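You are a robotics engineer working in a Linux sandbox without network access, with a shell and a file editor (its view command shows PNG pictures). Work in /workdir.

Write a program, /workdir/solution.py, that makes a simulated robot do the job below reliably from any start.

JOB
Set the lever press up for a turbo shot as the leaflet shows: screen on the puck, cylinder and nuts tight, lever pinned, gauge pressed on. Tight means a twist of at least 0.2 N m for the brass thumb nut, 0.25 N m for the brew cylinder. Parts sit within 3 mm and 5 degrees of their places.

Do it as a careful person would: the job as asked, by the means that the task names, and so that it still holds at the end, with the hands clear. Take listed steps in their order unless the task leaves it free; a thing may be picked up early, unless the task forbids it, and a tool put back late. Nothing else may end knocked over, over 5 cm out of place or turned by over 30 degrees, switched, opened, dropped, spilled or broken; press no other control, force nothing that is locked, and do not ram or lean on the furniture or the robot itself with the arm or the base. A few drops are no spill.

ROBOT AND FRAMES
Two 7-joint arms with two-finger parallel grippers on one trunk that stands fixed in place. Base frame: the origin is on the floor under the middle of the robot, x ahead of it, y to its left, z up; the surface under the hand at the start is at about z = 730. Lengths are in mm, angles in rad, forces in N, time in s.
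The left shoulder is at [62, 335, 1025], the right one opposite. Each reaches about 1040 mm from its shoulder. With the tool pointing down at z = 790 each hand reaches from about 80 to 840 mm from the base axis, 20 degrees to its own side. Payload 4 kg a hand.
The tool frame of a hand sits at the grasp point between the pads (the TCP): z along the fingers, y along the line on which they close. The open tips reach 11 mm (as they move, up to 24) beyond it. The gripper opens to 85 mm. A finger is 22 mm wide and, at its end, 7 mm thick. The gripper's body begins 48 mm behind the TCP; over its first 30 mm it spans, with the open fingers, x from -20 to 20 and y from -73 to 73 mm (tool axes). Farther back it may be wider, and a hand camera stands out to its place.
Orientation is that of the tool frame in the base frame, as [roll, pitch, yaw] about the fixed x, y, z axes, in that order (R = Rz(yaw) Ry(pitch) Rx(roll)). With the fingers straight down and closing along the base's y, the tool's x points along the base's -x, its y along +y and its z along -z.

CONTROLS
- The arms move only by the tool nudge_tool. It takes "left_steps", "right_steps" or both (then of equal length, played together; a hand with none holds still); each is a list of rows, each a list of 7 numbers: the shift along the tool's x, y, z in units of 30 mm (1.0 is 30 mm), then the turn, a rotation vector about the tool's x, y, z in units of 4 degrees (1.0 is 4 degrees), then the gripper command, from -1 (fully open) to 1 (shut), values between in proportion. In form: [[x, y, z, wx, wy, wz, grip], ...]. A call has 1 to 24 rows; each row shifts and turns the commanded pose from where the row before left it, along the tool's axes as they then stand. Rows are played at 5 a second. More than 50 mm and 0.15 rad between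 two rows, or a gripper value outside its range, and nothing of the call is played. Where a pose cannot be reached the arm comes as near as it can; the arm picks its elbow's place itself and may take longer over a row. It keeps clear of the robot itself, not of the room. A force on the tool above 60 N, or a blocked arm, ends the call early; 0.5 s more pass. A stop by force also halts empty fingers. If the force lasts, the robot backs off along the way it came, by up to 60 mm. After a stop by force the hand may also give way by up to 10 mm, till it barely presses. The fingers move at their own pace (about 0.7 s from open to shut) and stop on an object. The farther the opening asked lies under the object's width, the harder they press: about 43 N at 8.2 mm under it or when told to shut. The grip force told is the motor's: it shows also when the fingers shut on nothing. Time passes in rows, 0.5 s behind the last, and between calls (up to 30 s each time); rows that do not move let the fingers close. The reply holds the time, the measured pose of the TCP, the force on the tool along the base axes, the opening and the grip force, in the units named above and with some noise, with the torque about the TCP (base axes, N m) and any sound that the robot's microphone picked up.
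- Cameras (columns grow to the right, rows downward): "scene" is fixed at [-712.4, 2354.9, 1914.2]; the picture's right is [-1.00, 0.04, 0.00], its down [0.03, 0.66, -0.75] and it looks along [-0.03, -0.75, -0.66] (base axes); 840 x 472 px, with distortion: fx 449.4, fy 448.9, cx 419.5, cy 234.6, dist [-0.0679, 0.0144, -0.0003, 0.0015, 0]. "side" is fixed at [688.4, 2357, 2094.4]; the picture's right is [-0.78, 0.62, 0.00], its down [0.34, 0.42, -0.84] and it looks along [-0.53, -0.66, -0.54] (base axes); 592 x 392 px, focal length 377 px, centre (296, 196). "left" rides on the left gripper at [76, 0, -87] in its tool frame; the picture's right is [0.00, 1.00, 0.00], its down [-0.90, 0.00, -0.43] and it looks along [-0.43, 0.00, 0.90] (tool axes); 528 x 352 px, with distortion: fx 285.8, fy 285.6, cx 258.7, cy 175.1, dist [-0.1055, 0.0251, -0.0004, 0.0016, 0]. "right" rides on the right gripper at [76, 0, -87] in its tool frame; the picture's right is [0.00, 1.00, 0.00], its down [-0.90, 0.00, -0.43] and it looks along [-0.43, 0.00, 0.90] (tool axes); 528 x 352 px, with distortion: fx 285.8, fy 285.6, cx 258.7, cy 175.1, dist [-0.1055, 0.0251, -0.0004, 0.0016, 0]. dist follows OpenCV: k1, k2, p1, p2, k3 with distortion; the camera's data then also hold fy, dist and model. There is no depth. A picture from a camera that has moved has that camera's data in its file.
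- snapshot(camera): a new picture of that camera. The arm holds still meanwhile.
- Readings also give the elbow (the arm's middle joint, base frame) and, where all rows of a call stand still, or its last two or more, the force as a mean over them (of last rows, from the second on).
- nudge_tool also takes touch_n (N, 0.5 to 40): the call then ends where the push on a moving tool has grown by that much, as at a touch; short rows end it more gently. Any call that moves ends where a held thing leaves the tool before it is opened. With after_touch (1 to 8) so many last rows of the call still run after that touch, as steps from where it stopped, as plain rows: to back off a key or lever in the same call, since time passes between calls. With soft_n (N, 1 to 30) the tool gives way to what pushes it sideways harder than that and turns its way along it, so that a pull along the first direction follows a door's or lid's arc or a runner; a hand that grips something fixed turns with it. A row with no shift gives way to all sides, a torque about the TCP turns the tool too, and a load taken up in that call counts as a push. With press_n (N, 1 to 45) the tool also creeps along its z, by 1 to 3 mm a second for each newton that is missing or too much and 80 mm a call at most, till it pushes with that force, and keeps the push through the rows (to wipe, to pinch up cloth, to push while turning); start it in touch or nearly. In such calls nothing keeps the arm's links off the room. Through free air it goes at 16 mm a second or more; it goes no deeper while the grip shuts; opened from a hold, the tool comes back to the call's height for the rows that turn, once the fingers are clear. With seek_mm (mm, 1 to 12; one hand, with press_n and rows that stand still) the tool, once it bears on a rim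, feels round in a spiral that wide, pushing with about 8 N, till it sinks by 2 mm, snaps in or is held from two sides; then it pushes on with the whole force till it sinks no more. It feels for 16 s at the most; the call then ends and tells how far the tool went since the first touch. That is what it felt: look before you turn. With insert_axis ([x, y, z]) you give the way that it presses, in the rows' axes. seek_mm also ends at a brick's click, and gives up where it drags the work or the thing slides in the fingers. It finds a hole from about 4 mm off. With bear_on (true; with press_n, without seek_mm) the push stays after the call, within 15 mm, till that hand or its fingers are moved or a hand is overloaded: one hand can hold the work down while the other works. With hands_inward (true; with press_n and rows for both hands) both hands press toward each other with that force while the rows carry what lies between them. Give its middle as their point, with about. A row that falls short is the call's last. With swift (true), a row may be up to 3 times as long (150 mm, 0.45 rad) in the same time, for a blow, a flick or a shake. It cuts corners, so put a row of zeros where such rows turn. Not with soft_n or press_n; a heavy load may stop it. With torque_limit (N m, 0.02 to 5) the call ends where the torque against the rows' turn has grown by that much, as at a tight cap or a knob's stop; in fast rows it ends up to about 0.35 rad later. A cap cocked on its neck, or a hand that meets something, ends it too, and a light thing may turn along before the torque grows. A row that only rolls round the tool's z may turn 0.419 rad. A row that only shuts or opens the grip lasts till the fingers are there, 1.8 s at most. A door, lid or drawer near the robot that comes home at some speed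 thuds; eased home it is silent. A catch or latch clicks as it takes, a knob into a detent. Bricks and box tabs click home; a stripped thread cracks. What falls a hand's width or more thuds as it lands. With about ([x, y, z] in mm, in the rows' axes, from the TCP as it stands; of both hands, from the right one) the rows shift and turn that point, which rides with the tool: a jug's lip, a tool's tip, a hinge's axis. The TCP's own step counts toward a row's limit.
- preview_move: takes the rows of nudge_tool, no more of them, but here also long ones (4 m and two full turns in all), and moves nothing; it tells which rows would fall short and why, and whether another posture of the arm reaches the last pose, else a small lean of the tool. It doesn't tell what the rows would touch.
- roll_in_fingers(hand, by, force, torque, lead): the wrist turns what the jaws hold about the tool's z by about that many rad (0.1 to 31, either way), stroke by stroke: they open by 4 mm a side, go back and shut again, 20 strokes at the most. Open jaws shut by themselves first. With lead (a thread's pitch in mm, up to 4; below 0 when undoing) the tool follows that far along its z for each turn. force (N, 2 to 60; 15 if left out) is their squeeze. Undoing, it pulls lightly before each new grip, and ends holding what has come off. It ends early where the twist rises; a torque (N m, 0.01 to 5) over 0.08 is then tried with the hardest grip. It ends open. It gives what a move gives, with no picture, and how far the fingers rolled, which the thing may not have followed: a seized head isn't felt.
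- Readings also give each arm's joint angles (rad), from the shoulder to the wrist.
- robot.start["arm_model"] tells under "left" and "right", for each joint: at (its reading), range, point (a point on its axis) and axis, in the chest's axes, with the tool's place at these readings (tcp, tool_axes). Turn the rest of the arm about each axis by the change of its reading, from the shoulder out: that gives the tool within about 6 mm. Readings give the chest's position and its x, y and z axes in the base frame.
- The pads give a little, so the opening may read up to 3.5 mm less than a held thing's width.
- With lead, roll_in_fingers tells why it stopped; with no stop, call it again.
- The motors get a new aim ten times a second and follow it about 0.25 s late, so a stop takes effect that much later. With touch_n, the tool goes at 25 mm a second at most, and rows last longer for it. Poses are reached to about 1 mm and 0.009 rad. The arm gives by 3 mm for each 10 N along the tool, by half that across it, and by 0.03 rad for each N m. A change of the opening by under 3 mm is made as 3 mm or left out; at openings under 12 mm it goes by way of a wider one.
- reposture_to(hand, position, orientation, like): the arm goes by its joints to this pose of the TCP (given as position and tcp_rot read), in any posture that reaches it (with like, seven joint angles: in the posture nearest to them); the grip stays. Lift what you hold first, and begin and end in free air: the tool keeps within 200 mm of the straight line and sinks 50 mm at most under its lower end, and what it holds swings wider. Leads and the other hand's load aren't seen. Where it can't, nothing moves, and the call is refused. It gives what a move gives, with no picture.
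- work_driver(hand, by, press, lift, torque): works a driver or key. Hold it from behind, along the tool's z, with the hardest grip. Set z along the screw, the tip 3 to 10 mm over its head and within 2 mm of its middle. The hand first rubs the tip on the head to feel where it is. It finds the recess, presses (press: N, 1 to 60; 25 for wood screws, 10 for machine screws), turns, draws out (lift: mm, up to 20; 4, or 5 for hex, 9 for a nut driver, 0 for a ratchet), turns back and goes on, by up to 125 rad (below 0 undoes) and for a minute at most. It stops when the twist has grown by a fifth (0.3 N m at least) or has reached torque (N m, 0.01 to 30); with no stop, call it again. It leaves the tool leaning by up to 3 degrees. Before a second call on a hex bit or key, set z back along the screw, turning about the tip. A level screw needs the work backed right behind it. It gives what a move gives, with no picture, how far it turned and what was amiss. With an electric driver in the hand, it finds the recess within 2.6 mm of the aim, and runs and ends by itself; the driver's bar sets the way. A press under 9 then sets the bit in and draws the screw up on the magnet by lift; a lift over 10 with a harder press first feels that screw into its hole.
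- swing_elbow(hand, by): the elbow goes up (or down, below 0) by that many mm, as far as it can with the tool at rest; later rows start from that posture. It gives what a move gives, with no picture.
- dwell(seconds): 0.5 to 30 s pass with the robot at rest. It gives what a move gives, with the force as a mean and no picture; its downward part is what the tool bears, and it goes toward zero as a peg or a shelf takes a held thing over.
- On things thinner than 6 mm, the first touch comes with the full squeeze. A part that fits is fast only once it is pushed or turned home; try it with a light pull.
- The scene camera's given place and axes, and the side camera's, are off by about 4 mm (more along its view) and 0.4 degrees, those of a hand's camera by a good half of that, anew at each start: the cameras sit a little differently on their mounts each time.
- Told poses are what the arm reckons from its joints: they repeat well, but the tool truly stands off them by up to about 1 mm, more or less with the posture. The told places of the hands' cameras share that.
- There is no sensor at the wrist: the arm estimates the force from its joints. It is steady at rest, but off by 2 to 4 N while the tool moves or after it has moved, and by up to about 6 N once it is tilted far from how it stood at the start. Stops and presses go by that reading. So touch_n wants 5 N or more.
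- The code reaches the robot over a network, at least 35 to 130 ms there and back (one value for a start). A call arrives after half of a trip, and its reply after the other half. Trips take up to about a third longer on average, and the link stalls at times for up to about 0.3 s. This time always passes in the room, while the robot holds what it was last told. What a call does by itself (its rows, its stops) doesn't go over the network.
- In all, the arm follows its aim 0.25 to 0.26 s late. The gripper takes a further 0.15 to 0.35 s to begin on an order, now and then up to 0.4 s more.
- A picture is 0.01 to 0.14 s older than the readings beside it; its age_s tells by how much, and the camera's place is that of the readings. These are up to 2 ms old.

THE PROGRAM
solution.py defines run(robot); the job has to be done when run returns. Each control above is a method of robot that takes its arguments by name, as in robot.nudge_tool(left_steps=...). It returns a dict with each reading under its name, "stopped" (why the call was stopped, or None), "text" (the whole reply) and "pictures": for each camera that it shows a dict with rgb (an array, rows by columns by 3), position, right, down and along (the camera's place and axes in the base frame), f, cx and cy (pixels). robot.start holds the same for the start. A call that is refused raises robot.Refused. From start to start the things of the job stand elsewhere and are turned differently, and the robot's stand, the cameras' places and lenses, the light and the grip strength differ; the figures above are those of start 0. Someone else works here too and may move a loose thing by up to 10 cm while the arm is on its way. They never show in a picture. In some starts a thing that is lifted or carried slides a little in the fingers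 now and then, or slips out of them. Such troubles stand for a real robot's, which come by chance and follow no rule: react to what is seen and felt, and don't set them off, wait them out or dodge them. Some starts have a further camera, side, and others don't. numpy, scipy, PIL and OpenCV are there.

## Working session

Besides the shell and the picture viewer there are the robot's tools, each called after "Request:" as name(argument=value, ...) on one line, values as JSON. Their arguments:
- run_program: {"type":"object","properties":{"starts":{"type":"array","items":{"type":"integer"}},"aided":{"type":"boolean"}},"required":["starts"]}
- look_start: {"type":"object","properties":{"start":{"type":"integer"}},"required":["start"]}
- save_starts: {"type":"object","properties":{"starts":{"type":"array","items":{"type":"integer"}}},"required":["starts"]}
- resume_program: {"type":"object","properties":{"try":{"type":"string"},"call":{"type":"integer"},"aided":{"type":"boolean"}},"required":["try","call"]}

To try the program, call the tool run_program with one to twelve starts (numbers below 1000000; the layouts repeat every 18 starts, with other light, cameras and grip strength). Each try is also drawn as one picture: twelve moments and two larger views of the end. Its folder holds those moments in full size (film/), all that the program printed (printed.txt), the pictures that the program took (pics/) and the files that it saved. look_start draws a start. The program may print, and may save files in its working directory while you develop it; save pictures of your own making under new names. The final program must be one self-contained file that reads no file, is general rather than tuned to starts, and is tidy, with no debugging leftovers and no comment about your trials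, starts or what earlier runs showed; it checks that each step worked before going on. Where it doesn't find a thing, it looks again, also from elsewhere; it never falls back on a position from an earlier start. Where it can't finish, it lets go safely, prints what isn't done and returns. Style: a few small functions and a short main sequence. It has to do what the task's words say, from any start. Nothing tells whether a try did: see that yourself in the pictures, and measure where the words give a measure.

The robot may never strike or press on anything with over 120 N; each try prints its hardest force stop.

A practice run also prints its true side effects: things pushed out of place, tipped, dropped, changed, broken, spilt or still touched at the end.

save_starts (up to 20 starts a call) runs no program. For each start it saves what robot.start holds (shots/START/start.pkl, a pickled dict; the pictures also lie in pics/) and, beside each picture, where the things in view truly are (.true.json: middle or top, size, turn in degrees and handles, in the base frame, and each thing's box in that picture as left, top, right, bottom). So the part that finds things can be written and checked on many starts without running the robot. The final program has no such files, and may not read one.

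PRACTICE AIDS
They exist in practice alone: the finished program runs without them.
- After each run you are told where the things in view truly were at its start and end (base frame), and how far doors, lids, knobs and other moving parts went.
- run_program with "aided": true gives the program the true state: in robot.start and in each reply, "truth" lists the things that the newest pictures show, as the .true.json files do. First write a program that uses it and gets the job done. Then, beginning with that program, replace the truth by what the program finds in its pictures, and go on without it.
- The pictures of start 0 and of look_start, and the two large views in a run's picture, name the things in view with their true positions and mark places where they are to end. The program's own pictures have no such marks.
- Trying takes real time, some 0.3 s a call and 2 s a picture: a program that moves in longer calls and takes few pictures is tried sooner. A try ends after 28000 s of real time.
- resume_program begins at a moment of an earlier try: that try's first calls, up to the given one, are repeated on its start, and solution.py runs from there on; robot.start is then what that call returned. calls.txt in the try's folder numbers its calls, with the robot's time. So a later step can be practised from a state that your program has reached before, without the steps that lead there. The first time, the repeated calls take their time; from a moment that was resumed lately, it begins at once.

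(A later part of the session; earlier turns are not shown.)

```bash
cd /workdir; cat src/i_look.py src/j_moves.py
```

```text
# ---------------------------------------------------------------- looking around

def look(hand):
    return View(hand, hand.robot.snapshot(camera=hand.side)["pictures"][hand.side])


def calibrate(hand, views):
    """Finds the board's colour in a hand's pictures and, from where its open fingers show, how its camera sits."""
    views = [copy.copy(view) for view in views if view.hand is hand]
    tones = np.vstack([view.tones[::3, ::3].reshape(-1, 3) for view in views])
    tones = tones[tones[:, 0] > np.median(tones[:, 0]) - 0.5]
    warmth = tones[:, 1] + tones[:, 2]
    hand.wood = commonest(tones, np.median(tones[warmth > np.percentile(warmth, 75)], axis=0), (0.35, 0.05, 0.07))
    for view in views:
        view.tool, view.gripper = np.eye(4), []
    pads = Part("pads", np.eye(4))
    fit([pads], views, MOUNT, [1.2, 1.2, 2.6, 0.13, 0.13, 0.13])
    hand.mount = inv(pads.pose) @ MOUNT


def look_down(cell, spots):
    """Pictures from high above these spots, each by the empty hand that gets there best."""
    hands, views = [hand for hand in cell.hands if not hand.load], []
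    overhead = [at(max(x, 270), y, 1110) @ rz(-90) @ rx(180) @ inv(MOUNT) for x, y in spots]
    for hand in hands:
        hand.width = 85
        for pose in overhead:
            if hand is max(hands, key=lambda hand: hand.sign * pose[1, 3]):
                pose = next((pose for pose in (raised(pose, mm) for mm in (0, 50, 100))
                             if hand.ease(pose) > 0 and cell.clearance(hand, [pose]) > 20), None)
                if pose is not None:
                    cell.travel(hand, pose)
                    views.append(look(hand))
        cell.park(hand)
    return views


def look_around(cell, x, y):
    spots = [(x - 70, y - 70), (x - 70, y + 70), (x + 50, y)]
    return Scan(look_down(cell, spots), (x - 240, y - 240), (x + 240, y + 240))


def survey(cell, shift=(0, 0)):
    """Looks over the whole table and finds all loose parts anew."""
    spots = [(x, y * side) for side in SIDES for y, xs in ((390, (290, 455, 620)), (130, (620, 455, 290))) for x in xs]
    views = look_down(cell, np.add(spots, shift))
    for hand in cell.hands:
        if hand.wood is None:
            calibrate(hand, views)
    for part in cell.loose():
        part.lose()
    find(Scan(views, (150, -660), (900, 660)), cell.parts, cell.parts)


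def locate(cell, part):
    """Looks for a lost part, by turns around where it was last seen and all over the table from new places."""
    part.searches += 1
    if part.last_seen is not None and part.searches % 2:
        find(look_around(cell, *part.last_seen), [part], cell.parts)
    if part.pose is None:
        survey(cell, apply(rz(130 * part.searches), np.array([50, 0, 0]))[:2] * (part.searches > 1))
    if part.pose is None:
        raise Trouble(f"the {part.kind} is nowhere to be seen")


def locate_press(cell):
    base = cell["base"]
    old, scan = base.pose, look_around(cell, *base.pose[:2, 3])
    base.pose = None
    find(scan, [base], [cell["board"]])
    cell.move_press(old if base.pose is None else base.pose)


def viewpoint(cell, hand, point, azimuths, elevations, distance, unlike=()):
    """Brings the hand to where its camera looks at a point from one of these directions, and not as these views do."""
    poses = [at(*point) @ rz(azimuth) @ ry(90 + elevation) @ rz(roll) @ at(z=-distance) @ inv(hand.mount)
             for azimuth in azimuths for elevation in elevations for roll in (90, -90)]
    for pose in sorted(poses, key=lambda pose: gap(hand.pose, pose)[1]):
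        new = all(unit(point - view.camera[:3, 3]) @ (pose @ hand.mount)[:3, 2] < 0.85 for view in unlike)
        if new and hand.ease(pose) > 0.2 and cell.clearance(hand, [pose]) > 15:
            with contextlib.suppress(NoWay):
                cell.travel(hand, pose)
                return True
    return False


def refit_press(cell, views, point, mate=None):
    """Shifts the press to where the views show this point of it (base's frame), as its mate has it."""
    press, base = cell.press(), cell["base"]
    old = base.pose
    fit(press, views, base.pose @ at(z=point[2] / 2), [2, 2, 0.7, 0.15, 0.15, 0.7], cell.things(*press))
    if likeness(press, views, cell.things(*press))[0] < PRESS_SEEN:
        cell.move_press(old)
        return False
    mate = mate or base
    if mate is not base:
        fit_edges([mate], views, mate.pose, [0.7, 0.7, 0.2, 0.01, 0.01, 0.2], cell.things(mate))
    level = rz(heading((mate if mate.kind == "bridge" else base).pose))
    x, y, _ = apply(mate.pose @ inv(mate.seat), point) - apply(level, point)
    cell.move_press(at(x, y, BOARD_Z) @ level)
    return True


def refit_load(cell, hand, views):
    """Measures how the held part lies in the fingers, in which it may have slid or tipped."""
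    part, things = hand.load, cell.things(hand.load)
    pads, held = hand.pose @ at(z=tip(hand.grasp.width) - 6), part.pose
    fit_edges([part], views, pads, [0.6, 0.3, 0.4, 0.4, 0.7, 0.5], things)
    fits = [(likeness([part], views, things)[0] + SLIDE_SEEN, part.pose)]
    for slid in np.arange(0, max(part.top() - pads[2, 3], 1), 10):
        part.pose = raised(held, -slid)
        fit([part], views, pads, [3, 0.4, 4, 0.6, 5, 0.8], things)
        fits.append((likeness([part], views, things)[0], part.pose))
    part.pose = max(fits, key=lambda pair: pair[0])[1]
    if part.kind == "gauge":
        read_needle(part, views)
    hand.hold = inv(hand.pose) @ part.pose


def misfit(cell, part, views, mm=1.5):
    """How well the views show a part of the press near its seat, how far off it (mm, degrees), and its pose."""
    seated, things = part.pose, cell.things(part)
    fit([part], views, part.frame, part.play(mm), things)
    found, merit, part.pose = part.pose, likeness([part], views, things)[0], seated
    return (merit, *gap(found @ at(*part.middle), part.frame), found)


def inspect(cell, hand, part):
    """Checks that a part sits in its seat, from several sides if in doubt; if it does not, it counts as loose."""
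    views, enough = [], 0.6 * SURE[part.kind]
    while not views or len(views) < 3 and viewpoint(cell, hand, part.frame[:3, 3], AROUND[::2], (55, 70), 200, views):
        views.append(look(hand))
        refit_press(cell, views, (part.seat @ at(*part.middle))[:3, 3])
        merit, mm, degrees, found = near = misfit(cell, part, views)
        if merit > enough and mm < 2.8 and degrees < 4:
            return
    wide = misfit(cell, part, views, 6)
    merit, mm, degrees, found = wide if wide[0] > near[0] + 0.1 else near
    if merit < 0.7 * enough:
        part.lose()
        raise Trouble(f"the {part.kind} is not in its seat")
    if mm > 4 or degrees > 6:
        part.seat, part.pose = None, found
        raise Trouble(f"the {part.kind} sits askew")


# ---------------------------------------------------------------- taking and putting

def examine(cell, hand, part, hover):
    """Looks at a loose part from beside and from the hovering pose, and corrects its pose."""
    before, centre = part.frame, at(*part.frame[:3, 3])
    sides = [raised(centre @ rz(turn) @ inv(centre) @ hover, 40) for turn in (70, -70, 35, -35)]
    sides = [pose for pose in sides if awkwardness(hand, [hover, pose]) and cell.clearance(hand, [pose]) > 15]
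    views = []
    for pose in sides[:1] + [hover]:
        cell.travel(hand, pose)
        views.append(look(hand))
    if settle(part, views, cell.things(part), 2.5, part.leans) < 0.75 * SURE[part.kind]:
        part.lose()
        raise Trouble(f"the {part.kind} is not where it was")
    if part.kind == "gauge":
        read_needle(part, views)
    if gap(before, part.frame)[0] > 8 or gap(before, part.frame)[1] > 15:
        raise Trouble(f"the {part.kind} lies differently than it seemed")


def approach(hand, goal):
    """Brings the open fingers from their hovering pose to the goal, unless they touch something first."""
    hand.slide(goal @ at(z=-HOVER))
    hand.follow([goal @ at(z=-back) for back in (*range(HOVER - 5, 10, -5), *range(10, -1, -2), 0)], touch_n=7)
    return gap(hand.pose, goal)[0] < 3


def back_off(hand, opening):
    hand.grip(opening)
    hand.slide(hand.aim @ at(z=-HOVER), 15)


def take(cell, part, plan):
    """Grips a part as planned and lifts it."""
    hand, grasp = plan.hand, plan.grasp
    tool, hand.width = inv(part.pose) @ plan.taken @ grasp.pose, grasp.opening
    examine(cell, hand, part, part.pose @ tool @ at(z=-HOVER))
    goal = part.pose @ tool
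    if cell.clearance(hand, [goal], ignore=[part]) < -1:
        raise Trouble(f"there is no room to grip the {part.kind}")
    if not approach(hand, goal) or abs(hand.grip(0) - grasp.width) > 2.2:
        back_off(hand, grasp.opening)
        part.lose()
        raise Trouble(f"the fingers missed the {part.kind}")
    off = (inv(hand.pose) @ goal)[:3, 3]
    hand.load, hand.grasp, hand.hold = part, grasp, at(off[0], 0, off[2]) @ inv(grasp.pose)
    hand.origin = part.pose
    hand.slide(raised(hand.aim, 40), 12)


def advance(hand, place, entry, way=DOWNWARD, beyond=4):
    """Moves the load on until it touches, slowly where it may meet a rim or its seat; returns what is left to go."""
    goal, backs = place @ inv(hand.hold), [entry + 7]
    while backs[-1] > -beyond:
        backs.append(max(backs[-1] - (5 if 12 < backs[-1] < entry - 5 else 2), -beyond))
    poses = [at(*-way * back) @ goal for back in backs]
    if not hand.slide(poses[0], 5, touch_n=7):
        hand.follow(poses, touch_n=6)
    return (place - hand.load.pose)[:3, 3] @ way


def feel_in(hand, place, fitting, way=DOWNWARD):
    """Brings the load into its seat, feeling for the way in where it meets a rim; draws back if that fails."""
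    left = advance(hand, place, fitting.entry, way, 0 if hand.load.kind == "lever" else 5)
    for _ in range(3):
        if left > fitting.slack:
            hand.press(way, 8, seek_mm=4)
            left, before = (place - hand.load.pose)[:3, 3] @ way, left
            if left > before - 1.5:
                break
    if not -4 < left < max(fitting.slack, 3):
        hand.slide(at(*-way * (fitting.entry + 20 - left)) @ hand.aim, 10)
        return False
    return True


def release(hand):
    part, hand.load = hand.load, None
    back_off(hand, hand.grasp.opening)
    return part


def set_down(cell, hand, places=()):
    """Puts the load down: at one of these places, or else at a free one, or else where it came from."""
    part, grasp = hand.load, hand.grasp._replace(pose=inv(hand.hold))
    for place in itertools.chain(places, free_places(cell, part), [hand.origin]):
        over = best_run(cell, hand, part, grasp, ways_down(part, place))[1]
        if over is not None:
            cell.travel(hand, raised(over, 35) @ grasp.pose)
            refit_load(cell, hand, [look(hand)])
            advance(hand, raised(over, -3), 3)
            release(hand).pose = place
            cell.park(hand)
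            return
    raise NoWay(f"there is no place to put down the {part.kind}")


def move(cell, part, suits=lambda: True):
    """Moves a part to a free place that suits what is to come; returns whether a hand could do that."""
    lying = part.pose
    styles = [grasp for grasp in GRASPS[part.kind] + REGRASPS[part.kind]
              if any(best_run(cell, hand, part, grasp, alike(part, lying))[1] is not None for hand in cell.hands)]
    for place in itertools.islice(free_places(cell, part), 400 if styles else 0):
        part.pose = place
        suited, part.pose = suits(), lying
        plan = suited and choose(cell, part, ways_down(part, place), None, styles)
        if plan:
            take(cell, part, plan)
            set_down(cell, plan.hand, [place])
            return True
    return False


def prepare(cell, part, runs, hands=None, styles=None):
    """A plan to bring a part through one of these runs; if there is none, it is first put somewhere handier."""
    if part.pose is None:
        locate(cell, part)
    planned = functools.partial(choose, cell, part, runs, hands, styles)
    plan = planned() or move(cell, part, planned) and planned()
    if not plan:
        part.lose()
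        raise Trouble(f"no hand can take the {part.kind} as it lies")
    return plan


def aim(cell, hand, seat, fitting):
    """Brings the load over its seat and measures both of them; returns the load's place."""
    base, point = cell["base"], np.array([*seat[:2, 3], fitting.height + fitting.entry])
    for _ in range(2):
        cell.travel(hand, raised(base.pose @ seat, fitting.entry + OVER_SEAT) @ inv(hand.hold))
        views = [look(hand)]
        refit_load(cell, hand, views)
        if refit_press(cell, views, point, cell[fitting.mate]):
            return base.pose @ seat
        cell.park(hand)
        locate_press(cell)
    raise Trouble("the press is not where it was")


def insert(cell, hand, seat, fitting):
    if not any(feel_in(hand, aim(cell, hand, seat, fitting), fitting) for _ in range(3)):
        raise Trouble(f"the {hand.load.kind} does not go into its seat")


# ---------------------------------------------------------------- screwing

def widest_stroke(cell, hand, part, grasp):
    """The widest turn about the part's axis that the open hand can make: its merit, its size and its first pose."""
    poses = [part.pose @ grasp.pose @ rz(angle) for angle in range(0, 360, 8)]
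    free = [hand.ease(pose) > 0.2 and cell.clearance(hand, [pose], grasp.opening, [part], 3) > 2.5 for pose in poses]
    count, first = max((((free * 2)[i:] + [False]).index(False), i) for i in range(len(poses)))
    spare = max(count - 26, 0)
    sweep, start = 8 * (count - spare - 1), poses[(first + spare // 2) % len(poses)]
    return sweep + 30 * min(hand.ease(start @ rz(sweep / 2)), 2), sweep, start


def rolls(start, degrees):
    count = int(abs(degrees) / 23) + 1
    return [start @ rz(degrees * (i + 1) / count) for i in range(count)]


def roll(hand, degrees, **options):
    """Turns the tool about its own axis; returns how far it got and whether it was stopped."""
    start = hand.aim
    stopped = hand.follow(rolls(start, degrees), **options)
    return (heading(start) - heading(hand.pose) - degrees / 2 + 180) % 360 - 180 + degrees / 2, stopped


def regrip(hand, grasp, degrees):
    """Opens, turns back, shuts again and bears down a little."""
    poses = [hand.aim, raised(hand.aim, 1), *rolls(raised(hand.aim, 1), -degrees)]
    hand.follow(poses + [poses[-1], raised(poses[-1], -1)], [grasp.opening] * len(poses) + [0, 0])
    return abs(hand["opening"] - grasp.width) < 3


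def twist(hand, most, torque):
    """Turns on in small steps till the twist reads over this torque; returns how far that was, and whether it does."""
    twists = []
    for _ in range(int(most // 3)):
        roll(hand, 3)
        twists.append(hand["ft_torque"][2])
        if len(twists) >= 4 and np.mean(twists[-4:]) > torque + 0.2 * (len(twists) < 6):
            return 3 * len(twists), True
    return 3 * len(twists), False


def screw(hand, thread, grasp, sweep):
    """Turns the part between the open fingers, stroke by stroke; returns whether it came tight."""
    idle, total, angle, stopped, tight_at = [], 0, 0, None, -np.inf
    while total < 360 * (thread.turns + 2) and regrip(hand, grasp, angle):
        idle.append(hand["ft_torque"][2])
        if stopped:
            (angle, tight), stopped = twist(hand, min(sweep, 45), np.mean(idle) + thread.torque + 0.06), None
            if tight and (total > 360 * thread.turns - 30 or total < tight_at + 100):
                roll(hand, -thread.play)
                return True
            tight_at = total if tight else tight_at
        else:
            angle, stopped = roll(hand, sweep, torque_limit=0.3)
        total += max(angle, 20)
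    return False


def tighten(cell, part, thread):
    """Screws a part home that stands on its thread; returns the hand that did it."""
    grasp, base = thread.grasp, cell["base"]
    (_, sweep, start), hand = max(((widest_stroke(cell, hand, part, grasp), hand) for hand in cell.hands),
                                  key=lambda pair: pair[0][0])
    if sweep < 24:
        raise NoWay(f"there is no room to turn the {part.kind}")
    start, hand.width = inv(base.pose) @ start, grasp.opening
    cell.travel(hand, base.pose @ start @ at(z=-HOVER))
    refit_press(cell, [look(hand)], (inv(base.pose) @ part.frame)[:3, 3])
    tight = approach(hand, base.pose @ start) and screw(hand, thread, grasp, sweep)
    back_off(hand, grasp.opening)
    if not tight:
        raise Trouble(f"the {part.kind} does not come tight")
    return hand


# ---------------------------------------------------------------- lever and pin, with both hands

HINGE, PIN_HOME, DROOP = at(POST_X, 0, 240), at(y=-4), ry(1.5)


def room_between(hand, pose, other, other_pose):
    """Roughly the room between the two hands and between their arms."""
    points = apply(inv(pose) @ other_pose, other.points(30))
    arms = nearest(hand.bones(pose), other.bones(other_pose)) - 120
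    return min(distance(WRIST + fingers(36), points).min(), arms)


def plan_hinge(cell):
    """For lever and pin each the run of poses, the hand and the grasp, so that both hands have room at the hinge."""
    lever, pin, hinge = cell["lever"], cell["pin"], cell["base"].pose @ HINGE
    lever_run, options = [raised(hinge, 1), raised(hinge, 55)], []
    pin_runs = alike(pin, hinge @ PIN_HOME, hinge @ at(y=-50))

    def cost(part, hand, grasp, run):
        taking = best_run(cell, hand, part, grasp, alike(part, part.pose), 4)[0]
        return grasp.cost + taking + best_run(cell, hand, part, grasp, [run])[0]

    for hand in cell.hands:
        other = cell.other(hand)
        levers = [(cost(lever, hand, grasp, lever_run), grasp) for grasp in GRASPS["lever"]]
        pins = [(cost(pin, other, grasp, run), grasp, run) for grasp in GRASPS["pin"] for run in pin_runs
                if tilt(run[0] @ grasp.pose @ DOWN) < 62]
        for (first, grasp), (second, pin_grasp, run) in itertools.product(levers, pins):
            if first + second < np.inf:
                room = room_between(hand, hinge @ grasp.pose, other, run[0] @ pin_grasp.pose)
                if room > 8:
                    options.append((first + second + max(45 - room, 0) / 12,
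                                    ([lever_run], [hand], [grasp]), ([run], [other], [pin_grasp])))
    if not options:
        raise NoWay("the hands have no room together at the hinge")
    return min(options, key=lambda option: option[0])[1:]


def hinge_offset(cell, views):
    """Where the views show the post's hole, and the lever's pose relative to that."""
    base, bridge, lever = cell["base"], cell["bridge"], cell["lever"]
    if not refit_press(cell, views, HINGE[:3, 3], bridge):
        raise Trouble("the hinge cannot be seen")
    fit([bridge], views, base.pose @ HINGE, [0.7, 0.3, 1, 0.1, 0.2, 0.1], cell.things(bridge))
    hole = bridge.pose @ inv(bridge.seat) @ HINGE
    fit([lever], views, hole @ at(x=40), [2, 0.4, 2, 0.3, 2, 0.3], cell.things(lever))
    cell.move_press(base.pose)
    return hole, inv(hole) @ lever.pose


def align_lever(cell, holder, viewer):
    """Shifts the lever till the other hand's camera shows its hole before the post's; returns that hole's pose."""
    hinge = cell["base"].pose @ HINGE
    back = heading(hinge) + 90
    beside = apply(hinge, np.array([-45, 0, 0]))
    if not viewpoint(cell, viewer, beside, [back, back - 20, back - 35, back + 15], [20, 30, 40, 50], 170):
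        return hinge
    for _ in range(4):
        hole, off = hinge_offset(cell, [look(viewer)])
        if np.hypot(off[0, 3], off[2, 3]) < 0.5:
            break
        off = at(off[0, 3], 0, off[2, 3]) @ spun([0, rotvec(off)[1], 0])
        holder.follow(line(holder.aim, hole @ inv(off) @ inv(hole) @ holder.aim, 2))
    return hole
```

```bash
cd /workdir; cat src/k_job.py; cat dev/wrap.py dev/load.py dev/sum.sh dev/bundle.py dev/dry2.py dev/par.sh
```

```text
# ---------------------------------------------------------------- the job

Fitting = collections.namedtuple("Fitting", "height mate entry drop slack", defaults=(0, 0, 2.5))
Thread = collections.namedtuple("Thread", "depth turns torque play grasp")
FITTINGS = {"scale": Fitting(24, "base", 3, slack=0), "glass": Fitting(39, "base", slack=4),
            "pillar": Fitting(24, "base", 139), "bridge": Fitting(134, "base", 29), "nut": Fitting(153, "bridge", 10),
            "portafilter": Fitting(123.5, "bridge", 22), "basket": Fitting(146, "portafilter", 12, 8.5),
            "screen": Fitting(164, "basket", 0, 9.5, 4), "cylinder": Fitting(164.5, "portafilter", 5, slack=2),
            "piston": Fitting(173, "cylinder", 43), "lever": Fitting(240, "bridge", 19, slack=3),
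            "pin": Fitting(240, "bridge", 28), "gauge": Fitting(252.5, "piston", 6)}
THREADS = {"nut": Thread(7, 6, 0.2, 0, *grasps((0, 0, 3.5), 2.5, 27.3, spare=9)),
           "cylinder": Thread(4, 1, 0.25, 3.7, *grasps((0, 0, 46), 16, 57.4, spare=9))}


def part_for(cell, kind, seat):
    """The part of this kind that is in a seat, or else the one outside of the press that lies nearest to it."""
    parts = [part for part in cell.parts if part.kind == kind and (part.seat is None or gap(part.seat, seat)[0] < 20)]
    return min(parts, key=lambda part: np.inf if part.pose is None else gap(part.pose, cell["base"].pose @ seat)[0])


def seat_in_press(cell, part, seat):
    part.seat, part.pose = seat, cell["base"].pose @ seat


def confirm(cell, part, seat):
    """Sends the handier hand to look whether a part is in a seat."""
    seat_in_press(cell, part, seat)
    for hand in sorted(cell.hands, key=lambda hand: gap(hand.pose, part.pose)[0]):
        if viewpoint(cell, hand, part.frame[:3, 3], AROUND[::2], (60, 75), 200):
            return inspect(cell, hand, part)
    raise NoWay(f"no camera gets a view of the {part.kind}")


def press_home(hand, part):
    """Presses on a part with the fingertips, harder and harder till it snaps on; returns whether it did."""
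    hand.width = 16
    approach(hand, raised(hand.aim, part.top() + tip(hand.width) - hand.aim[2, 3]))
    for force in (20, 30, 38, 45):
        if "snap" not in hand.sounds:
            hand.press(DOWNWARD, force)
    hand.slide(raised(hand.aim, 70), 10)
    hand.grip(60)
    return "snap" in hand.sounds


def install(cell, kind, x=0, y=0):
    """Brings a part to its seat in the press, and checks that it sits there."""
    fitting, base = FITTINGS[kind], cell["base"]
    seat = at(x, y, fitting.height)
    part, place = part_for(cell, kind, seat), base.pose @ raised(seat, fitting.drop)
    if part.seat is not None or part.pose is None and part.fell_near(place):
        return confirm(cell, part, seat)
    plan = prepare(cell, part, alike(part, raised(place, 1), raised(place, fitting.entry + OVER_SEAT)))
    hand, held_seat = plan.hand, inv(base.pose) @ raised(plan.placed, -1)
    take(cell, part, plan)
    hand.sounds = ""
    insert(cell, hand, held_seat, fitting)
    seat_in_press(cell, release(hand), seat)
    if kind == "gauge" and not press_home(hand, part):
        part.seat = None
        raise Trouble("the gauge does not snap on")
    return inspect(cell, hand, part)


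def screw_down(cell, kind, x=0):
    """Screws a part home, and checks that it has gone down."""
    thread, start = THREADS[kind], at(x, 0, FITTINGS[kind].height)
    part = part_for(cell, kind, start)
    seat_in_press(cell, part, raised(start, -thread.depth / 2))
    hand = tighten(cell, part, thread)
    seat_in_press(cell, part, raised(start, -thread.depth))
    inspect(cell, hand, part)


def clear_front(cell):
    """Moves the parts away that the portafilter's handle would cover."""
    for part in cell.loose():
        if part.kind != "portafilter" and under_handle(cell, part.frame[None, :3, 3]):
            move(cell, part)


def push_pin(cell, holder, pusher, seat):
    """Pushes the pin through the lever, which the other hand holds on the post."""
    for _ in range(3):
        holder.follow([holder.aim])
        place = align_lever(cell, holder, pusher) @ seat
        cell.travel(pusher, place @ at(y=-45) @ inv(pusher.hold))
        refit_load(cell, pusher, [look(pusher)])
        if feel_in(pusher, place, FITTINGS["pin"], place[:3, 1]):
            return
    raise Trouble("the pin does not go through the hinge")


def hinge_lever(cell):
    """One hand holds the lever on the post while the other pushes the pin through both."""
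    lever, pin = cell["lever"], cell["pin"]
    if pin.seat is not None:
        return confirm(cell, lever, HINGE @ DROOP)
    for part in (lever, pin):
        if part.pose is None:
            locate(cell, part)
    for_lever, for_pin = plan_hinge(cell)
    prepare(cell, lever, *for_lever)
    pin_plan = prepare(cell, pin, *for_pin)
    pusher, pin_seat = pin_plan.hand, inv(cell["base"].pose @ HINGE) @ pin_plan.placed
    take(cell, pin, pin_plan)
    cell.park(pusher)
    holder = cell.other(pusher)
    take(cell, lever, prepare(cell, lever, *for_lever))
    insert(cell, holder, HINGE, FITTINGS["lever"])
    try:
        push_pin(cell, holder, pusher, pin_seat)
    except Trouble:
        cell.park(pusher)
        holder.slide(raised(holder.aim, 50), 10)
        raise
    seat_in_press(cell, release(pusher), HINGE @ PIN_HOME)
    cell.park(pusher)
    seat_in_press(cell, release(holder), HINGE @ DROOP)
    return inspect(cell, holder, lever)


def recover(cell):
    """Leaves both hands empty and out of the way."""
    for hand in sorted(cell.hands, key=lambda hand: (hand.load is not None, -gap(hand.pose, hand.home)[0])):
        if cell.clearance(hand, [hand.pose]) < 0:
            hand.slide(raised(hand.aim, 40), 5, touch_n=8)
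        if hand.load:
            set_down(cell, hand)
        cell.park(hand)


def attempt(cell, step, *arguments):
    """Does a step, and tries again after any trouble."""
    for _ in range(6):
        try:
            recover(cell)
            step(cell, *arguments)
            return True
        except Trouble as trouble:
            print(f"Trouble: {trouble}.")
    return False


def get_ready(cell):
    """Finds the board and the base, and whatever else shows."""
    for kind in ("board", "base"):
        if cell[kind].pose is None:
            locate(cell, cell[kind])


STEPS = [("finding the parts", get_ready), ("scale", install, "scale", 0, -12), ("glass", install, "glass"),
         ("left pillar", install, "pillar", -ROD_X), ("right pillar", install, "pillar", ROD_X),
         ("bridge", install, "bridge"),
         ("left nut", install, "nut", -ROD_X), ("left nut tight", screw_down, "nut", -ROD_X),
         ("right nut", install, "nut", ROD_X), ("right nut tight", screw_down, "nut", ROD_X),
         ("room for the handle", clear_front), ("portafilter", install, "portafilter"),
         ("basket", install, "basket"), ("screen", install, "screen"),
         ("cylinder", install, "cylinder"), ("cylinder tight", screw_down, "cylinder"),
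         ("piston", install, "piston"), ("lever and pin", hinge_lever), ("gauge", install, "gauge")]


def run(robot):
    cell = Cell(robot)
    for hand in reversed(cell.hands):
        hand.reposture(hand.home)
    for index, (_, step, *arguments) in enumerate(STEPS):
        if not attempt(cell, step, *arguments):
            print("Not done:", ", ".join(name for name, *_ in STEPS[index:]))
            break
    attempt(cell, recover)
"""dev wrapper: the program of src/ with logging, state dumps and resuming"""
import sys,json,os,time,pickle,traceback
sys.path.insert(0,'/workdir/dev')
import load as P
from load import np,at,apply,inv,gap,heading,tilt,raised
from aid import NAMES,CENTRE
from lib0 import Rec
P.cv2.setNumThreads(1)
S=type('S',(),{})();S.n=0;S.truth=[];S.t=0;S.pic=0;S.cell=None;S.step=0;S.drop=None;S.dropping=None;S.random=np.random.default_rng(0)
def log(*a): print('%3d %4.0f'%(S.n,S.t),*a,flush=True)
class Robot(Rec):
    def __getattr__(s,n):
        f=Rec.__getattr__(s,n)
        def g(**k):
            S.n+=1;cut=False
            if S.drop and n=='nudge_tool' and S.drop[0]+'_steps' in k:
                key=S.drop[0]+'_steps';rows=k[key]
                if S.drop[1]<len(rows):
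                    i=S.drop[1];rows=(rows+[[0]*7]*3)[:min(i+4,24)];k[key]=rows[:i]+[[*x[:6],S.drop[2]] for x in rows[i:]];cut=True;S.drop=None
                else: S.drop[1]-=len(rows)
            r=f(**k);S.t=r.get('t',S.t)
            if cut: r=dict(r,stopped='in row n: DROP TEST the held thing left the tool')
            if n=='snapshot': S.pic+=1
            if r.get('truth'): S.truth=r['truth']
            if r.get('heard'): log('   HEARD',r['heard'])
            st=r.get('stopped')
            if st and 'as much as was asked' not in st and 'torque grew' not in st: log('   STOP',st[8:110])
            if 'short' in r.get('text',''): log('   SHORT',[l[:160] for l in r['text'].split('\n') if 'short' in l])
            return r
        return g
def err(p,pose=None):
    pose=p.pose if pose is None else pose
    if pose is None or p.kind not in CENTRE: return ''
    c=apply(pose,np.array(CENTRE[p.kind],float));T=[x for x in S.truth if NAMES.get(x['name'])==p.kind]
    if not T: return 'e=?'
    x=min(T,key=lambda x:np.linalg.norm(x['centre']-c));e=c-x['centre']
    y='' if p.kind in P.AXES and p.kind!='gauge' else ' y%+.1f'%((heading(pose)-x['yaw']+90)%180-90)
    return 'e=(%.1f %.1f %.1f)%s t%.0f/%.0f'%(*e,y,tilt(pose),x['tilt'])
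def wrap(name,after=None,before=None):
    f=getattr(P,name,None)
    if f is None: return
    def g(*a,**k):
        b=before(*a,**k) if before else None
        t=time.process_time();r=f(*a,**k);S.cpu=time.process_time()-t
        if after: after(r,b,*a,**k)
        return r
    setattr(P,name,g)
def dump(tag,*a):
    S.dumps=getattr(S,'dumps',0)+1
def state(cell):
    return dict(n=S.n,parts=[(p.kind,p.pose,p.seat,p.last_seen) for p in cell.parts],mounts=[h.mount for h in cell.hands],woods=[h.wood for h in cell.hands],
        hands=[(cell.parts.index(h.load) if h.load else None,h.hold,tuple(h.grasp) if h.grasp else None,h.width) for h in cell.hands])
def restore(cell,st):
    for h,w in zip(cell.hands,st['woods']): h.wood=w
    for p,(k,pose,seat,ls) in zip(cell.parts,st['parts']): p.pose,p.seat,p.last_seen=pose,seat,ls
    for h,m,(l,hold,g,w) in zip(cell.hands,st['mounts'],st['hands']): h.mount=m;h.load=None if l is None else cell.parts[l];h.hold=hold;h.grasp=g and P.Grasp(*g);h.width=w
def w_attempt(cell,step,*a):
    S.cell=cell;log('=====',S.step,step.__name__,*a,'pics',S.pic,'cpu %.0f'%time.process_time());pickle.dump(state(cell),open('step%02d.pkl'%S.step,'wb'));S.step+=1
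wrap('attempt',before=w_attempt)
def w_look(hand):
    if S.cell: pickle.dump(state(S.cell),S.states);S.states.flush()
wrap('look',before=w_look)
def w_find(r,b,scan,parts,things):
    log('find %.0fs'%S.cpu,'missing',[p.kind for p in parts if p.pose is None],[(p.kind,*p.frame[:3,3].round().astype(int).tolist(),round(tilt(p.pose))) for p in parts if p.pose is not None and p in b] if len(b)<5 else '','true',[truth(p.kind) for p in parts if p.pose is None or len(b)<5 and p in b])
wrap('find',w_find,lambda scan,parts,things:[p for p in parts if p.pose is None])
wrap('prepare',lambda r,b,cell,part,*a,**k:log('plan',part.kind,r.hand.side,'cost %.2f lean %.0f cpu %.1f'%(r.cost,tilt(r.placed@r.grasp.pose@P.DOWN),S.cpu)))
def w_examine(r,b,cell,hand,part,hover): log('examine',part.kind,'m=%.2f'%S.merit,'d=%.1f/%.1f'%gap(b,part.frame),err(part))
wrap('examine',w_examine,lambda cell,hand,part,hover:part.frame)
wrap('settle',lambda r,b,*a,**k:setattr(S,'merit',r))
def w_take(r,b,cell,part,plan):
    log('took w=%.1f'%plan.hand['opening'])
    if S.dropping and S.dropping(part): S.drop=[plan.hand.side,int(S.random.integers(0,S.rows)),max(1-2*(plan.grasp.width+14)/85,-1)];log('DROP',part.kind,'at row',S.drop[1])
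wrap('take',w_take)
def truth(kind): return [(*map(int,x['centre']),x['tilt']) for x in S.truth if NAMES.get(x['name'])==kind]
def w_load(r,b,cell,hand,views):
    d=inv(b)@hand.hold@at(*hand.load.middle);m=hand.load.middle
    log('load m=%.2f'%P.likeness([hand.load],views,cell.things(hand.load))[0],'d=',((hand.hold@at(*m))[:3,3]-(b@at(*m))[:3,3]).round(1),np.degrees(P.rotvec(hand.hold@inv(b))).round(1),err(hand.load))
wrap('refit_load',w_load,lambda cell,hand,views:hand.hold)
def w_press(r,b,cell,views,point,mate=None):
    B=cell['base'];m=mate or B
    log('press',r,'m=%.2f'%P.likeness(cell.press(),views,cell.things(*cell.press()))[0],'d=',(B.pose-b)[:3,3].round(1),'%.1f'%((heading(B.pose)-heading(b)+180)%360-180),m.kind,err(m),'cpu %.1f'%S.cpu)
wrap('refit_press',w_press,lambda cell,*a,**k:cell['base'].pose)
def w_desc(r,b,hand,place,*a): log('advance left=%.1f'%r,'xyz',(hand.load.pose-place)[:3,3].round(1),'F',hand['force'].round(0))
wrap('advance',w_desc)
wrap('hinge_offset',lambda r,b,cell,views:log('hinge off',r[1][:3,3].round(1),np.degrees(P.rotvec(r[1])).round(1),'m=%.2f'%P.likeness([cell['lever']],views,cell.things(cell['lever']))[0],err(cell['lever'])))
def w_ph(r,b,cell):
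    (lr,),(h,),(g,)=r[0];(pr,),(o,),(pg,)=r[1];H=cell['base'].pose@P.HINGE
    log('hinge','lever',h.side,g.pose[:3,3].round(),g.pose[0,0].round(1),'pin cost',pg.cost,'lean %.0f'%tilt(pr[0]@pg.pose@P.DOWN),'room %.0f'%P.room_between(h,H@g.pose,o,pr[0]@pg.pose),'cpu %.1f'%S.cpu)
wrap('plan_hinge',w_ph)
wrap('viewpoint',lambda r,b,cell,hand,*a:log('view',r,'el %.0f'%(tilt(hand.pose@hand.mount)-90)))
def w_misfit(r,b,cell,part,views,mm=0): log('misfit' if len(views)<2 else 'Off %d %s'%(len(views),mm),part.kind,'%.1fmm %.1fdeg m=%.2f'%(r[1],r[2],r[0]),((r[3]@at(*part.middle))-part.frame)[:3,3].round(1),'seat',err(part))
wrap('misfit',w_misfit)
wrap('twist',lambda r,b,hand,*a:log('twist',r,'T',hand['ft_torque'][2],'need %.2f'%a[-1]))
def w_roll(r,b,hand,deg,**k):
    if k: S.turned=getattr(S,'turned',0)+r[0]
    if r[1]: log('roll stop after %.0f of %.0f total %.0f'%(r[0],deg,S.turned),hand['force'].round(0));S.turned=0
wrap('roll',w_roll)
wrap('set_down',lambda r,b,cell,hand,*a:log('set down',b.kind,b.frame[:3,3].round()),lambda cell,hand,*a:hand.load)
_press=P.Hand.press
def press(h,d,f,**k):
    a=h.pose;r=_press(h,d,f,**k);log('push',f,k,'moved',(h.pose-a)[:3,3].round(1));return r
P.Hand.press=press
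def run(robot,resume=None,until=None,drops=0,rows=14):
    robot=Robot(robot);S.states=open('states.pkl','wb');S.random=np.random.default_rng(int(robot.start['pictures']['left']['rgb'].sum()));S.rows=rows
    seen=set()
    def dropping(part):
        new=part not in seen;seen.add(part);return new and S.random.random()<drops
    S.dropping=dropping
    if until: P.STEPS[:]=P.STEPS[:until]
    if not resume: return P.run(robot)
    d,k=resume;robot.start=dict(robot.start)
    robot.start['arm_model']=pickle.load(open('/workdir/shots/71/start.pkl','rb'))['arm_model']
    cell=P.Cell(robot);restore(cell,pickle.load(open(f'/workdir/runs/{d}/step{k:02d}.pkl','rb')));S.step=k
    for _,step,*a in P.STEPS[k:]:
        if not P.attempt(cell,step,*a): break
    P.attempt(cell,P.recover)
import sys,glob,os,pickle,time
sys.path.insert(0,'/workdir/dev')
for _f in sorted(glob.glob('/workdir/src/*.py')): exec(compile(open(_f).read(),_f,'exec'))
from lib0 import Rec, readlog
#!/bin/bash
# sum.sh RUN : the unusual lines of a run's prints
for d in /workdir/runs/$1*; do echo "## $(basename $d) $(grep -c . $d/calls.txt) calls"; grep -E "Trouble|Not done|SHORT|HEARD|Error|find |set down|push 8|view |hinge lever|Off " $d/printed.txt | grep -v "HEARD snap" | cut -c1-${W:-170} | awk '{k=$0; sub(/^ *[0-9]+ +[0-9]+ /,"",k); if(c[k]++<2) print}' | head -${N:-25}; done
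from geo import *
def gripper(w):
    tip=np.interp(w,[0,15,30,45,58,72,85],[23.9,24.2,23.5,21.7,19.2,15.4,10.6]);o=[]
    for s in (1,-1):
        ys=lambda a,b:tuple(sorted((s*a,s*b)))
        o+=[block('k',(-13,13),ys(w/2-1.5,w/2+9),(tip-38,tip+2)),block('k',(-11,11),ys(w/2,w/2+15),(tip-40,tip-3)),block('k',(-21,21),ys(w/2-8,w/2+33),(tip-62,tip-33)),block('k',(-21,21),ys(0,75),(-90,-46))]
    return o
class Dims(dict):
    def __call__(s,n,v):
        return s.setdefault(n,float(v))
def outline(sol,T,v):
    eye=apply(inv(T),v.cam[:3,3]);o=[x.outline(eye) for x in sol]
    return np.vstack([a for a,b in o]),np.vstack([b for a,b in o])
def match(sol,T,v,reach,others=(),thr=4):
    p,t=outline(sol,T,v);eye=apply(inv(T),v.cam[:3,3])
    W=apply(T,p);uv=v.proj(W);Q=apply(inv(v.cam),W)
    ok=(Q[:,2]>20)&(np.abs(Q[:,:2]/Q[:,2:]).max(1)<1.2)&(uv>reach+2).all(1)&(uv<[526-reach,350-reach]).all(1)
    idx=np.nonzero(ok)[0]
    if not len(idx): return idx,np.zeros((0,2)),np.zeros((0,2)),np.zeros(0),uv[idx]
    h=hidden([x for x in sol if x.paint!='glass'] or [disc('k',.1,0,.1)],p[idx],eye)
    w=v.read[v.h+'_opening'] if hasattr(v,'read') else 85
    h|=hidden(gripper(w),apply(inv(v.tool),W[idx]),v.mount[:3,3])
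    for so,To in others: h|=hidden(so,apply(inv(To),W[idx]),apply(inv(To),v.cam[:3,3]))
    idx=idx[~h];uv=uv[idx]
    if not len(idx): return idx,np.zeros((0,2)),np.zeros((0,2)),np.zeros(0),uv
    d=unit(v.proj(apply(T,p[idx]+.2*t[idx]))-uv);n=np.c_[-d[:,1],d[:,0]]
    s=np.arange(-reach-1,reach+1.01,.5)
    prof=0
    for k in (-1,0,1):
        m=(uv[:,None]+n[:,None]*s[None,:,None]+k*d[:,None]).astype(np.float32)
        prof=prof+cv2.remap(v.f,m[...,0],m[...,1],cv2.INTER_LINEAR)/3
    g=np.linalg.norm(prof[:,2:]-prof[:,:-2],axis=2);s=s[1:-1]
    pk=(g[:,1:-1]>=g[:,2:])&(g[:,1:-1]>g[:,:-2])
    sc=pk*np.minimum(g[:,1:-1],25)*np.exp(-.5*(s[1:-1]/(.6*reach))**2)
    j=sc.argmax(1)+1;r=np.arange(len(j));a,b,c=g[r,j-1],g[r,j],g[r,j+1]
    off=s[j]+.25*(a-c)/np.minimum(a-2*b+c,-1e-6)
    w=np.clip((b-thr)/12,0,1)*(sc.max(1)>0)
    off=np.where(w>0,off,0)
    return idx,uv+n*off[:,None],n,w,uv
def bundle(items,dims,mounts,free_dims=True,free_mount=True,reaches=(6,4,3,2,2),verbose=True,slop=0):
    # items: dict(model,T,views,sig(6),held(optional fn view->pose))
    for it in items: it['model'](dims); it.setdefault('T0',it['T'].copy())
    names=list(dims) if free_dims else []; d0=dict(dims)
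    hs=list(mounts) if free_mount else []
    allv=list({id(v):v for it in items for v in it['views']}.values())
    for v in allv:
        if not hasattr(v,'tool0'): v.tool0=v.tool.copy(); v.e=np.zeros(3)
    def state(x):
        D=Dims(dims);D.update({n:dims[n]+x[i] for i,n in enumerate(names)});k=len(names)
        M={h:mounts[h].copy() for h in mounts}
        for h in hs: M[h]=mounts[h]+x[k:k+6];k+=6
        Ts=[]
        for it in items: Ts.append(it['T']@D6(x[k:k+6]));k+=6
        E=[v.e+(x[k+3*i:k+3*i+3] if slop else 0) for i,v in enumerate(allv)]
        for v,e in zip(allv,E): v.mount=CAM@D6(M[v.h]); v.tool=at(*e)@v.tool0
        return D,M,Ts,E
    N=len(names)+6*len(hs)+6*len(items)+(3*len(allv) if slop else 0)
    W=lambda it,T,v:it['held'](v)@T if 'held' in it else T
    for reach in reaches:
        D,M,Ts,E=state(np.zeros(N));ms=[[match(it['model'](D),W(it,T,v),v,reach,it['occ'](v) if 'occ' in it else ()) for v in it['views']] for it,T in zip(items,Ts)]
        cache={}
        def res(x):
            D,M,Ts,E=state(x);r=[]
            for i,(it,T,mm) in enumerate(zip(items,Ts,ms)):
                key=(i,tuple(D[n] for n in it.setdefault('names',list((lambda q:(it['model'](q),q)[1])(Dims())))))
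                if key not in cache: cache[key]=it['model'](D)
                sol=cache[key]
                for v,(idx,q,n,w,_) in zip(it['views'],mm):
                    Tw=W(it,T,v);k2=key+(id(v),)
                    if k2 not in cache: cache[k2]=outline(sol,W(it,items[i]['T'],v),v)[0]
                    p=cache[k2]
                    r.append(((v.proj(apply(Tw,p[np.minimum(idx,len(p)-1)]))-q)*n).sum(1))
            pr=[(D[n]-d0[n])/2 for n in names]
            for h in hs: pr+=list(M[h]/[2,2,2,.3,.3,.3])
            for it,T in zip(items,Ts):
                e=inv(it['T0'])@T;pr+=list(np.r_[e[:3,3],np.degrees(rotvec(e))]/it['sig'])
            if slop: pr+=list(np.ravel(E)/slop)
            return np.concatenate(r+[pr]),len(pr)
        r0,npr=res(np.zeros(N));J=np.array([(res(np.eye(N)[i]*1e-4)[0]-r0)/1e-4 for i in range(N)]).T
        J[np.abs(J)>100]=0
        w0=np.concatenate([m[3] for mm in ms for m in mm]);x=np.zeros(N)
        for _ in range(6):
            r=r0+J@x;w=np.r_[w0/(1+(r[:-npr]/(.2*reach))**2)/2,np.ones(npr)]
            H=J.T@(J*w[:,None]);x=-np.linalg.solve(H,J.T@(w*r0))
        D,M,Ts,E=state(x);dims.update(D);mounts.update(M)
        for it,T in zip(items,Ts): it['T']=T
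        for v,e in zip(allv,E): v.e=e
    sd=np.sqrt(np.diag(np.linalg.inv(H)))
    if verbose:
        print('med',np.median(np.abs(r[:-npr][w0>.5])).round(3),' '.join('%s=%.2f(%.1f)'%(n,dims[n],s) for n,s in zip(names,sd)))
        print(mounts)
        for it in items: print(it['model'].__name__,it['T'][:3,3],round(heading(it['T']),2),round(tilt(it['T']),2))
        if slop: print('slop',np.array(E).std(0))
def draw(v,things,size=420,reach=2):
    ms=[match(sol,T,v,reach) for sol,T in things]
    uv=np.vstack([m[4] for m in ms])
    if not len(uv): return np.zeros((size,size,3),np.uint8)
    lo,hi=uv.min(0)-8,uv.max(0)+8;sc=size/(hi-lo).max();c=(lo+hi)/2
    A=np.array([[sc,0,size/2-sc*c[0]],[0,sc,size/2-sc*c[1]]])
    im=cv2.warpAffine(v.rgb[:,:,::-1].copy(),A,(size,size),flags=cv2.INTER_CUBIC)
    for m in ms:
        for p,w in zip(m[4],m[3]): cv2.circle(im,tuple(int(a*16) for a in A@[*p,1]),14,(0,255,0) if w>.3 else (255,0,255),-1,cv2.LINE_AA,4)
    cv2.putText(im,v.name,(3,14),0,.5,(0,255,255),1)
    return im
"""python3 dev/dry2.py starts... : plays the program on a perfect robot with vision stubbed, to find planning errors"""
import sys,os; sys.path.insert(0,'/workdir/dev')
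import wrap
from wrap import P,np,pickle,at,S
from scipy.spatial.transform import Rotation
class Dry:
    Refused=KeyError
    def __init__(s,start): s.start=start; s.r=dict(start); s.r.update(stopped=None,text=''); s.r.pop('pictures'); s.r.pop('truth',0); s.turn=0
    def set(s,h,T): s.r[h+'_position']=T[:3,3].tolist();s.r[h+'_tcp_rot']=Rotation.from_matrix(T[:3,:3]).as_euler('xyz').tolist()
    def nudge_tool(s,**k):
        r=s.r=dict(s.r);r['stopped']=None;r.pop('heard',0)
        for h in('left','right'):
            if h+'_steps' not in k: continue
            T=at(*r[h+'_position']);T[:3,:3]=Rotation.from_euler('xyz',r[h+'_tcp_rot']).as_matrix();rows=k[h+'_steps']
            for w in rows:
                w=np.array(w);pure=np.abs(w[:5]).max()<1e-9
                assert np.linalg.norm(w[:3])*30<=50 and np.radians(np.linalg.norm(w[3:6])*4)<=(.419 if pure else .15),w
                M=P.spun(np.radians(w[3:6]*4));M[:3,3]=w[:3]*30;T=T@M
            hand=S.cell and S.cell.hands[h=='right']
            if k.get('touch_n')==6 and hand.load and s.floor is not None and (over:=((T@hand.hold)[:3,3]-s.floor[0])@s.floor[1])>0: T=at(*-over*s.floor[1])@T;r['stopped']='as much as was asked'
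            if 'insert_axis' in k and abs(T[2,:3]@k['insert_axis'])<.3: T=T@at(*np.array(k['insert_axis'])*24)
            s.set(h,T);r[h+'_opening']=max((1-w[6])*42.5,s.w[h] if w[6]>.99 else 0);r['t']+=.5+.2*len(rows)
            if 'torque_limit' in k:
                s.turn+=1
                if s.turn%2==0: r['stopped']='torque grew'
            r[h+'_ft_torque']=[0,0,.6*(w[6]>.99 and len(rows)==1)*1.5]
            if 'press_n' in k: r['heard']='snap'
        return r
    def reposture_to(s,hand,position,orientation,like):
        s.r=dict(s.r);s.r[hand+'_position']=position;s.r[hand+'_tcp_rot']=orientation;s.r[hand+'_joint angles']=like;return s.r
    def dwell(s,**k): return s.r
class NoRec:
    def __init__(s,r): s._r=r;s.start=r.start;s.Refused=r.Refused
wrap.Rec.__init__=NoRec.__init__;wrap.Rec.__getattr__=lambda s,n:getattr(s._r,n)
def stub(n):
    def find(scan,parts,things):
        F=pickle.load(open(f'/tmp/found{n}.pkl','rb'))
        for p,(k,pose) in zip(S.cell.parts,F):
            if p.pose is None: p.pose=pose
    P.find=find;P.Scan=lambda *a:None;P.calibrate=lambda *a:None
    def look(h): S.pic+=1
    P.look=look;P.settle=lambda *a:setattr(S,'merit',1) or 1;P.read_needle=P.refit_load=P.refit_lever=lambda *a:None;P.refit_press=lambda *a:True;P.hinge_offset=lambda c,v:(c['base'].pose@P.HINGE,at());P.misfit=lambda c,p,v:(1,0,0,p.pose)
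take,tighten,descend=P.take,P.tighten,P.advance
def take2(cell,part,plan): D.w[plan.hand.side]=plan.grasp.width;return take(cell,part,plan)
def tighten2(cell,part,th): D.w=dict(left=th.grasp.width,right=th.grasp.width);return tighten(cell,part,th)
def descend2(hand,place,entry,way=P.DOWNWARD,*a): D.floor=(place[:3,3],way);return descend(hand,place,entry,way,*a)
P.take,P.tighten,P.advance=take2,tighten2,descend2
way0=P.Cell.way
def way(cell,hand,goal,pace):
    t=P.time.process_time()
    try:
        r=way0(cell,hand,goal,pace);t=P.time.process_time()-t;S.wt=getattr(S,'wt',0)+t
        if t>1.5 or len(r)>70: print('   way %.1fs %d rows'%(t,len(r)),hand.aim[:3,3].round(),goal[:3,3].round())
        return r
    except P.NoWay as e:
        import traceback,collections
        why=collections.Counter()
        rooms=[cell.clearance(hand,[p]) for p in (hand.aim,goal)]
        print('   NOWAY in',[f.name for f in traceback.extract_stack()[-6:-1]],hand.side,hand.load and hand.load.kind,'rooms',np.round(rooms,1))
        for p in(hand.aim,goal): print('     ',p[:3,3].round(),'z',p[:3,2].round(2),'x',p[:3,0].round(2),'ease %.2f'%hand.ease(p),hand.posture(p)[0].round(),hand.posture(p)[1].round(2))
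        pickle.dump((wrap.state(cell),dict(hand.reading),[h.reading for h in cell.hands],hand.side,goal),open(f'/tmp/noway{S.start}.pkl','wb'))
        if os.environ.get('STOP'): raise SystemError
        raise
P.Cell.way=way
os.makedirs('/tmp/dry',exist_ok=True);os.chdir('/tmp/dry')
full=os.environ.get('V');log0=wrap.log
wrap.log=lambda *a: log0(*a) if full or a[0] in('plan','set down','hinge','view') else None
for n in map(int,sys.argv[1:]):
    print('#### start',n);S.n=S.pic=S.step=0;S.cell=None;S.start=n;stub(n);D=Dry(pickle.load(open(f'/workdir/shots/{n}/start.pkl','rb')));D.w={};D.floor=None
    with P.contextlib.suppress(SystemError): wrap.run(D)
    print('calls',S.n,'t',round(S.t),'pics',S.pic,'way cpu %.0f'%S.wt);S.wt=0
#!/bin/bash
# par.sh script args... : splits the args over two processes
export OPENBLAS_NUM_THREADS=1; ulimit -v 1900000; s=$1; shift; a=("$@"); n=$(( (${#a[@]}+1)/2 ))
timeout 570 python3 $s "${a[@]:0:$n}" > /tmp/o1 2>&1 &
timeout 570 python3 $s "${a[@]:$n}" > /tmp/o2 2>&1; wait; cat /tmp/o1 /tmp/o2
```

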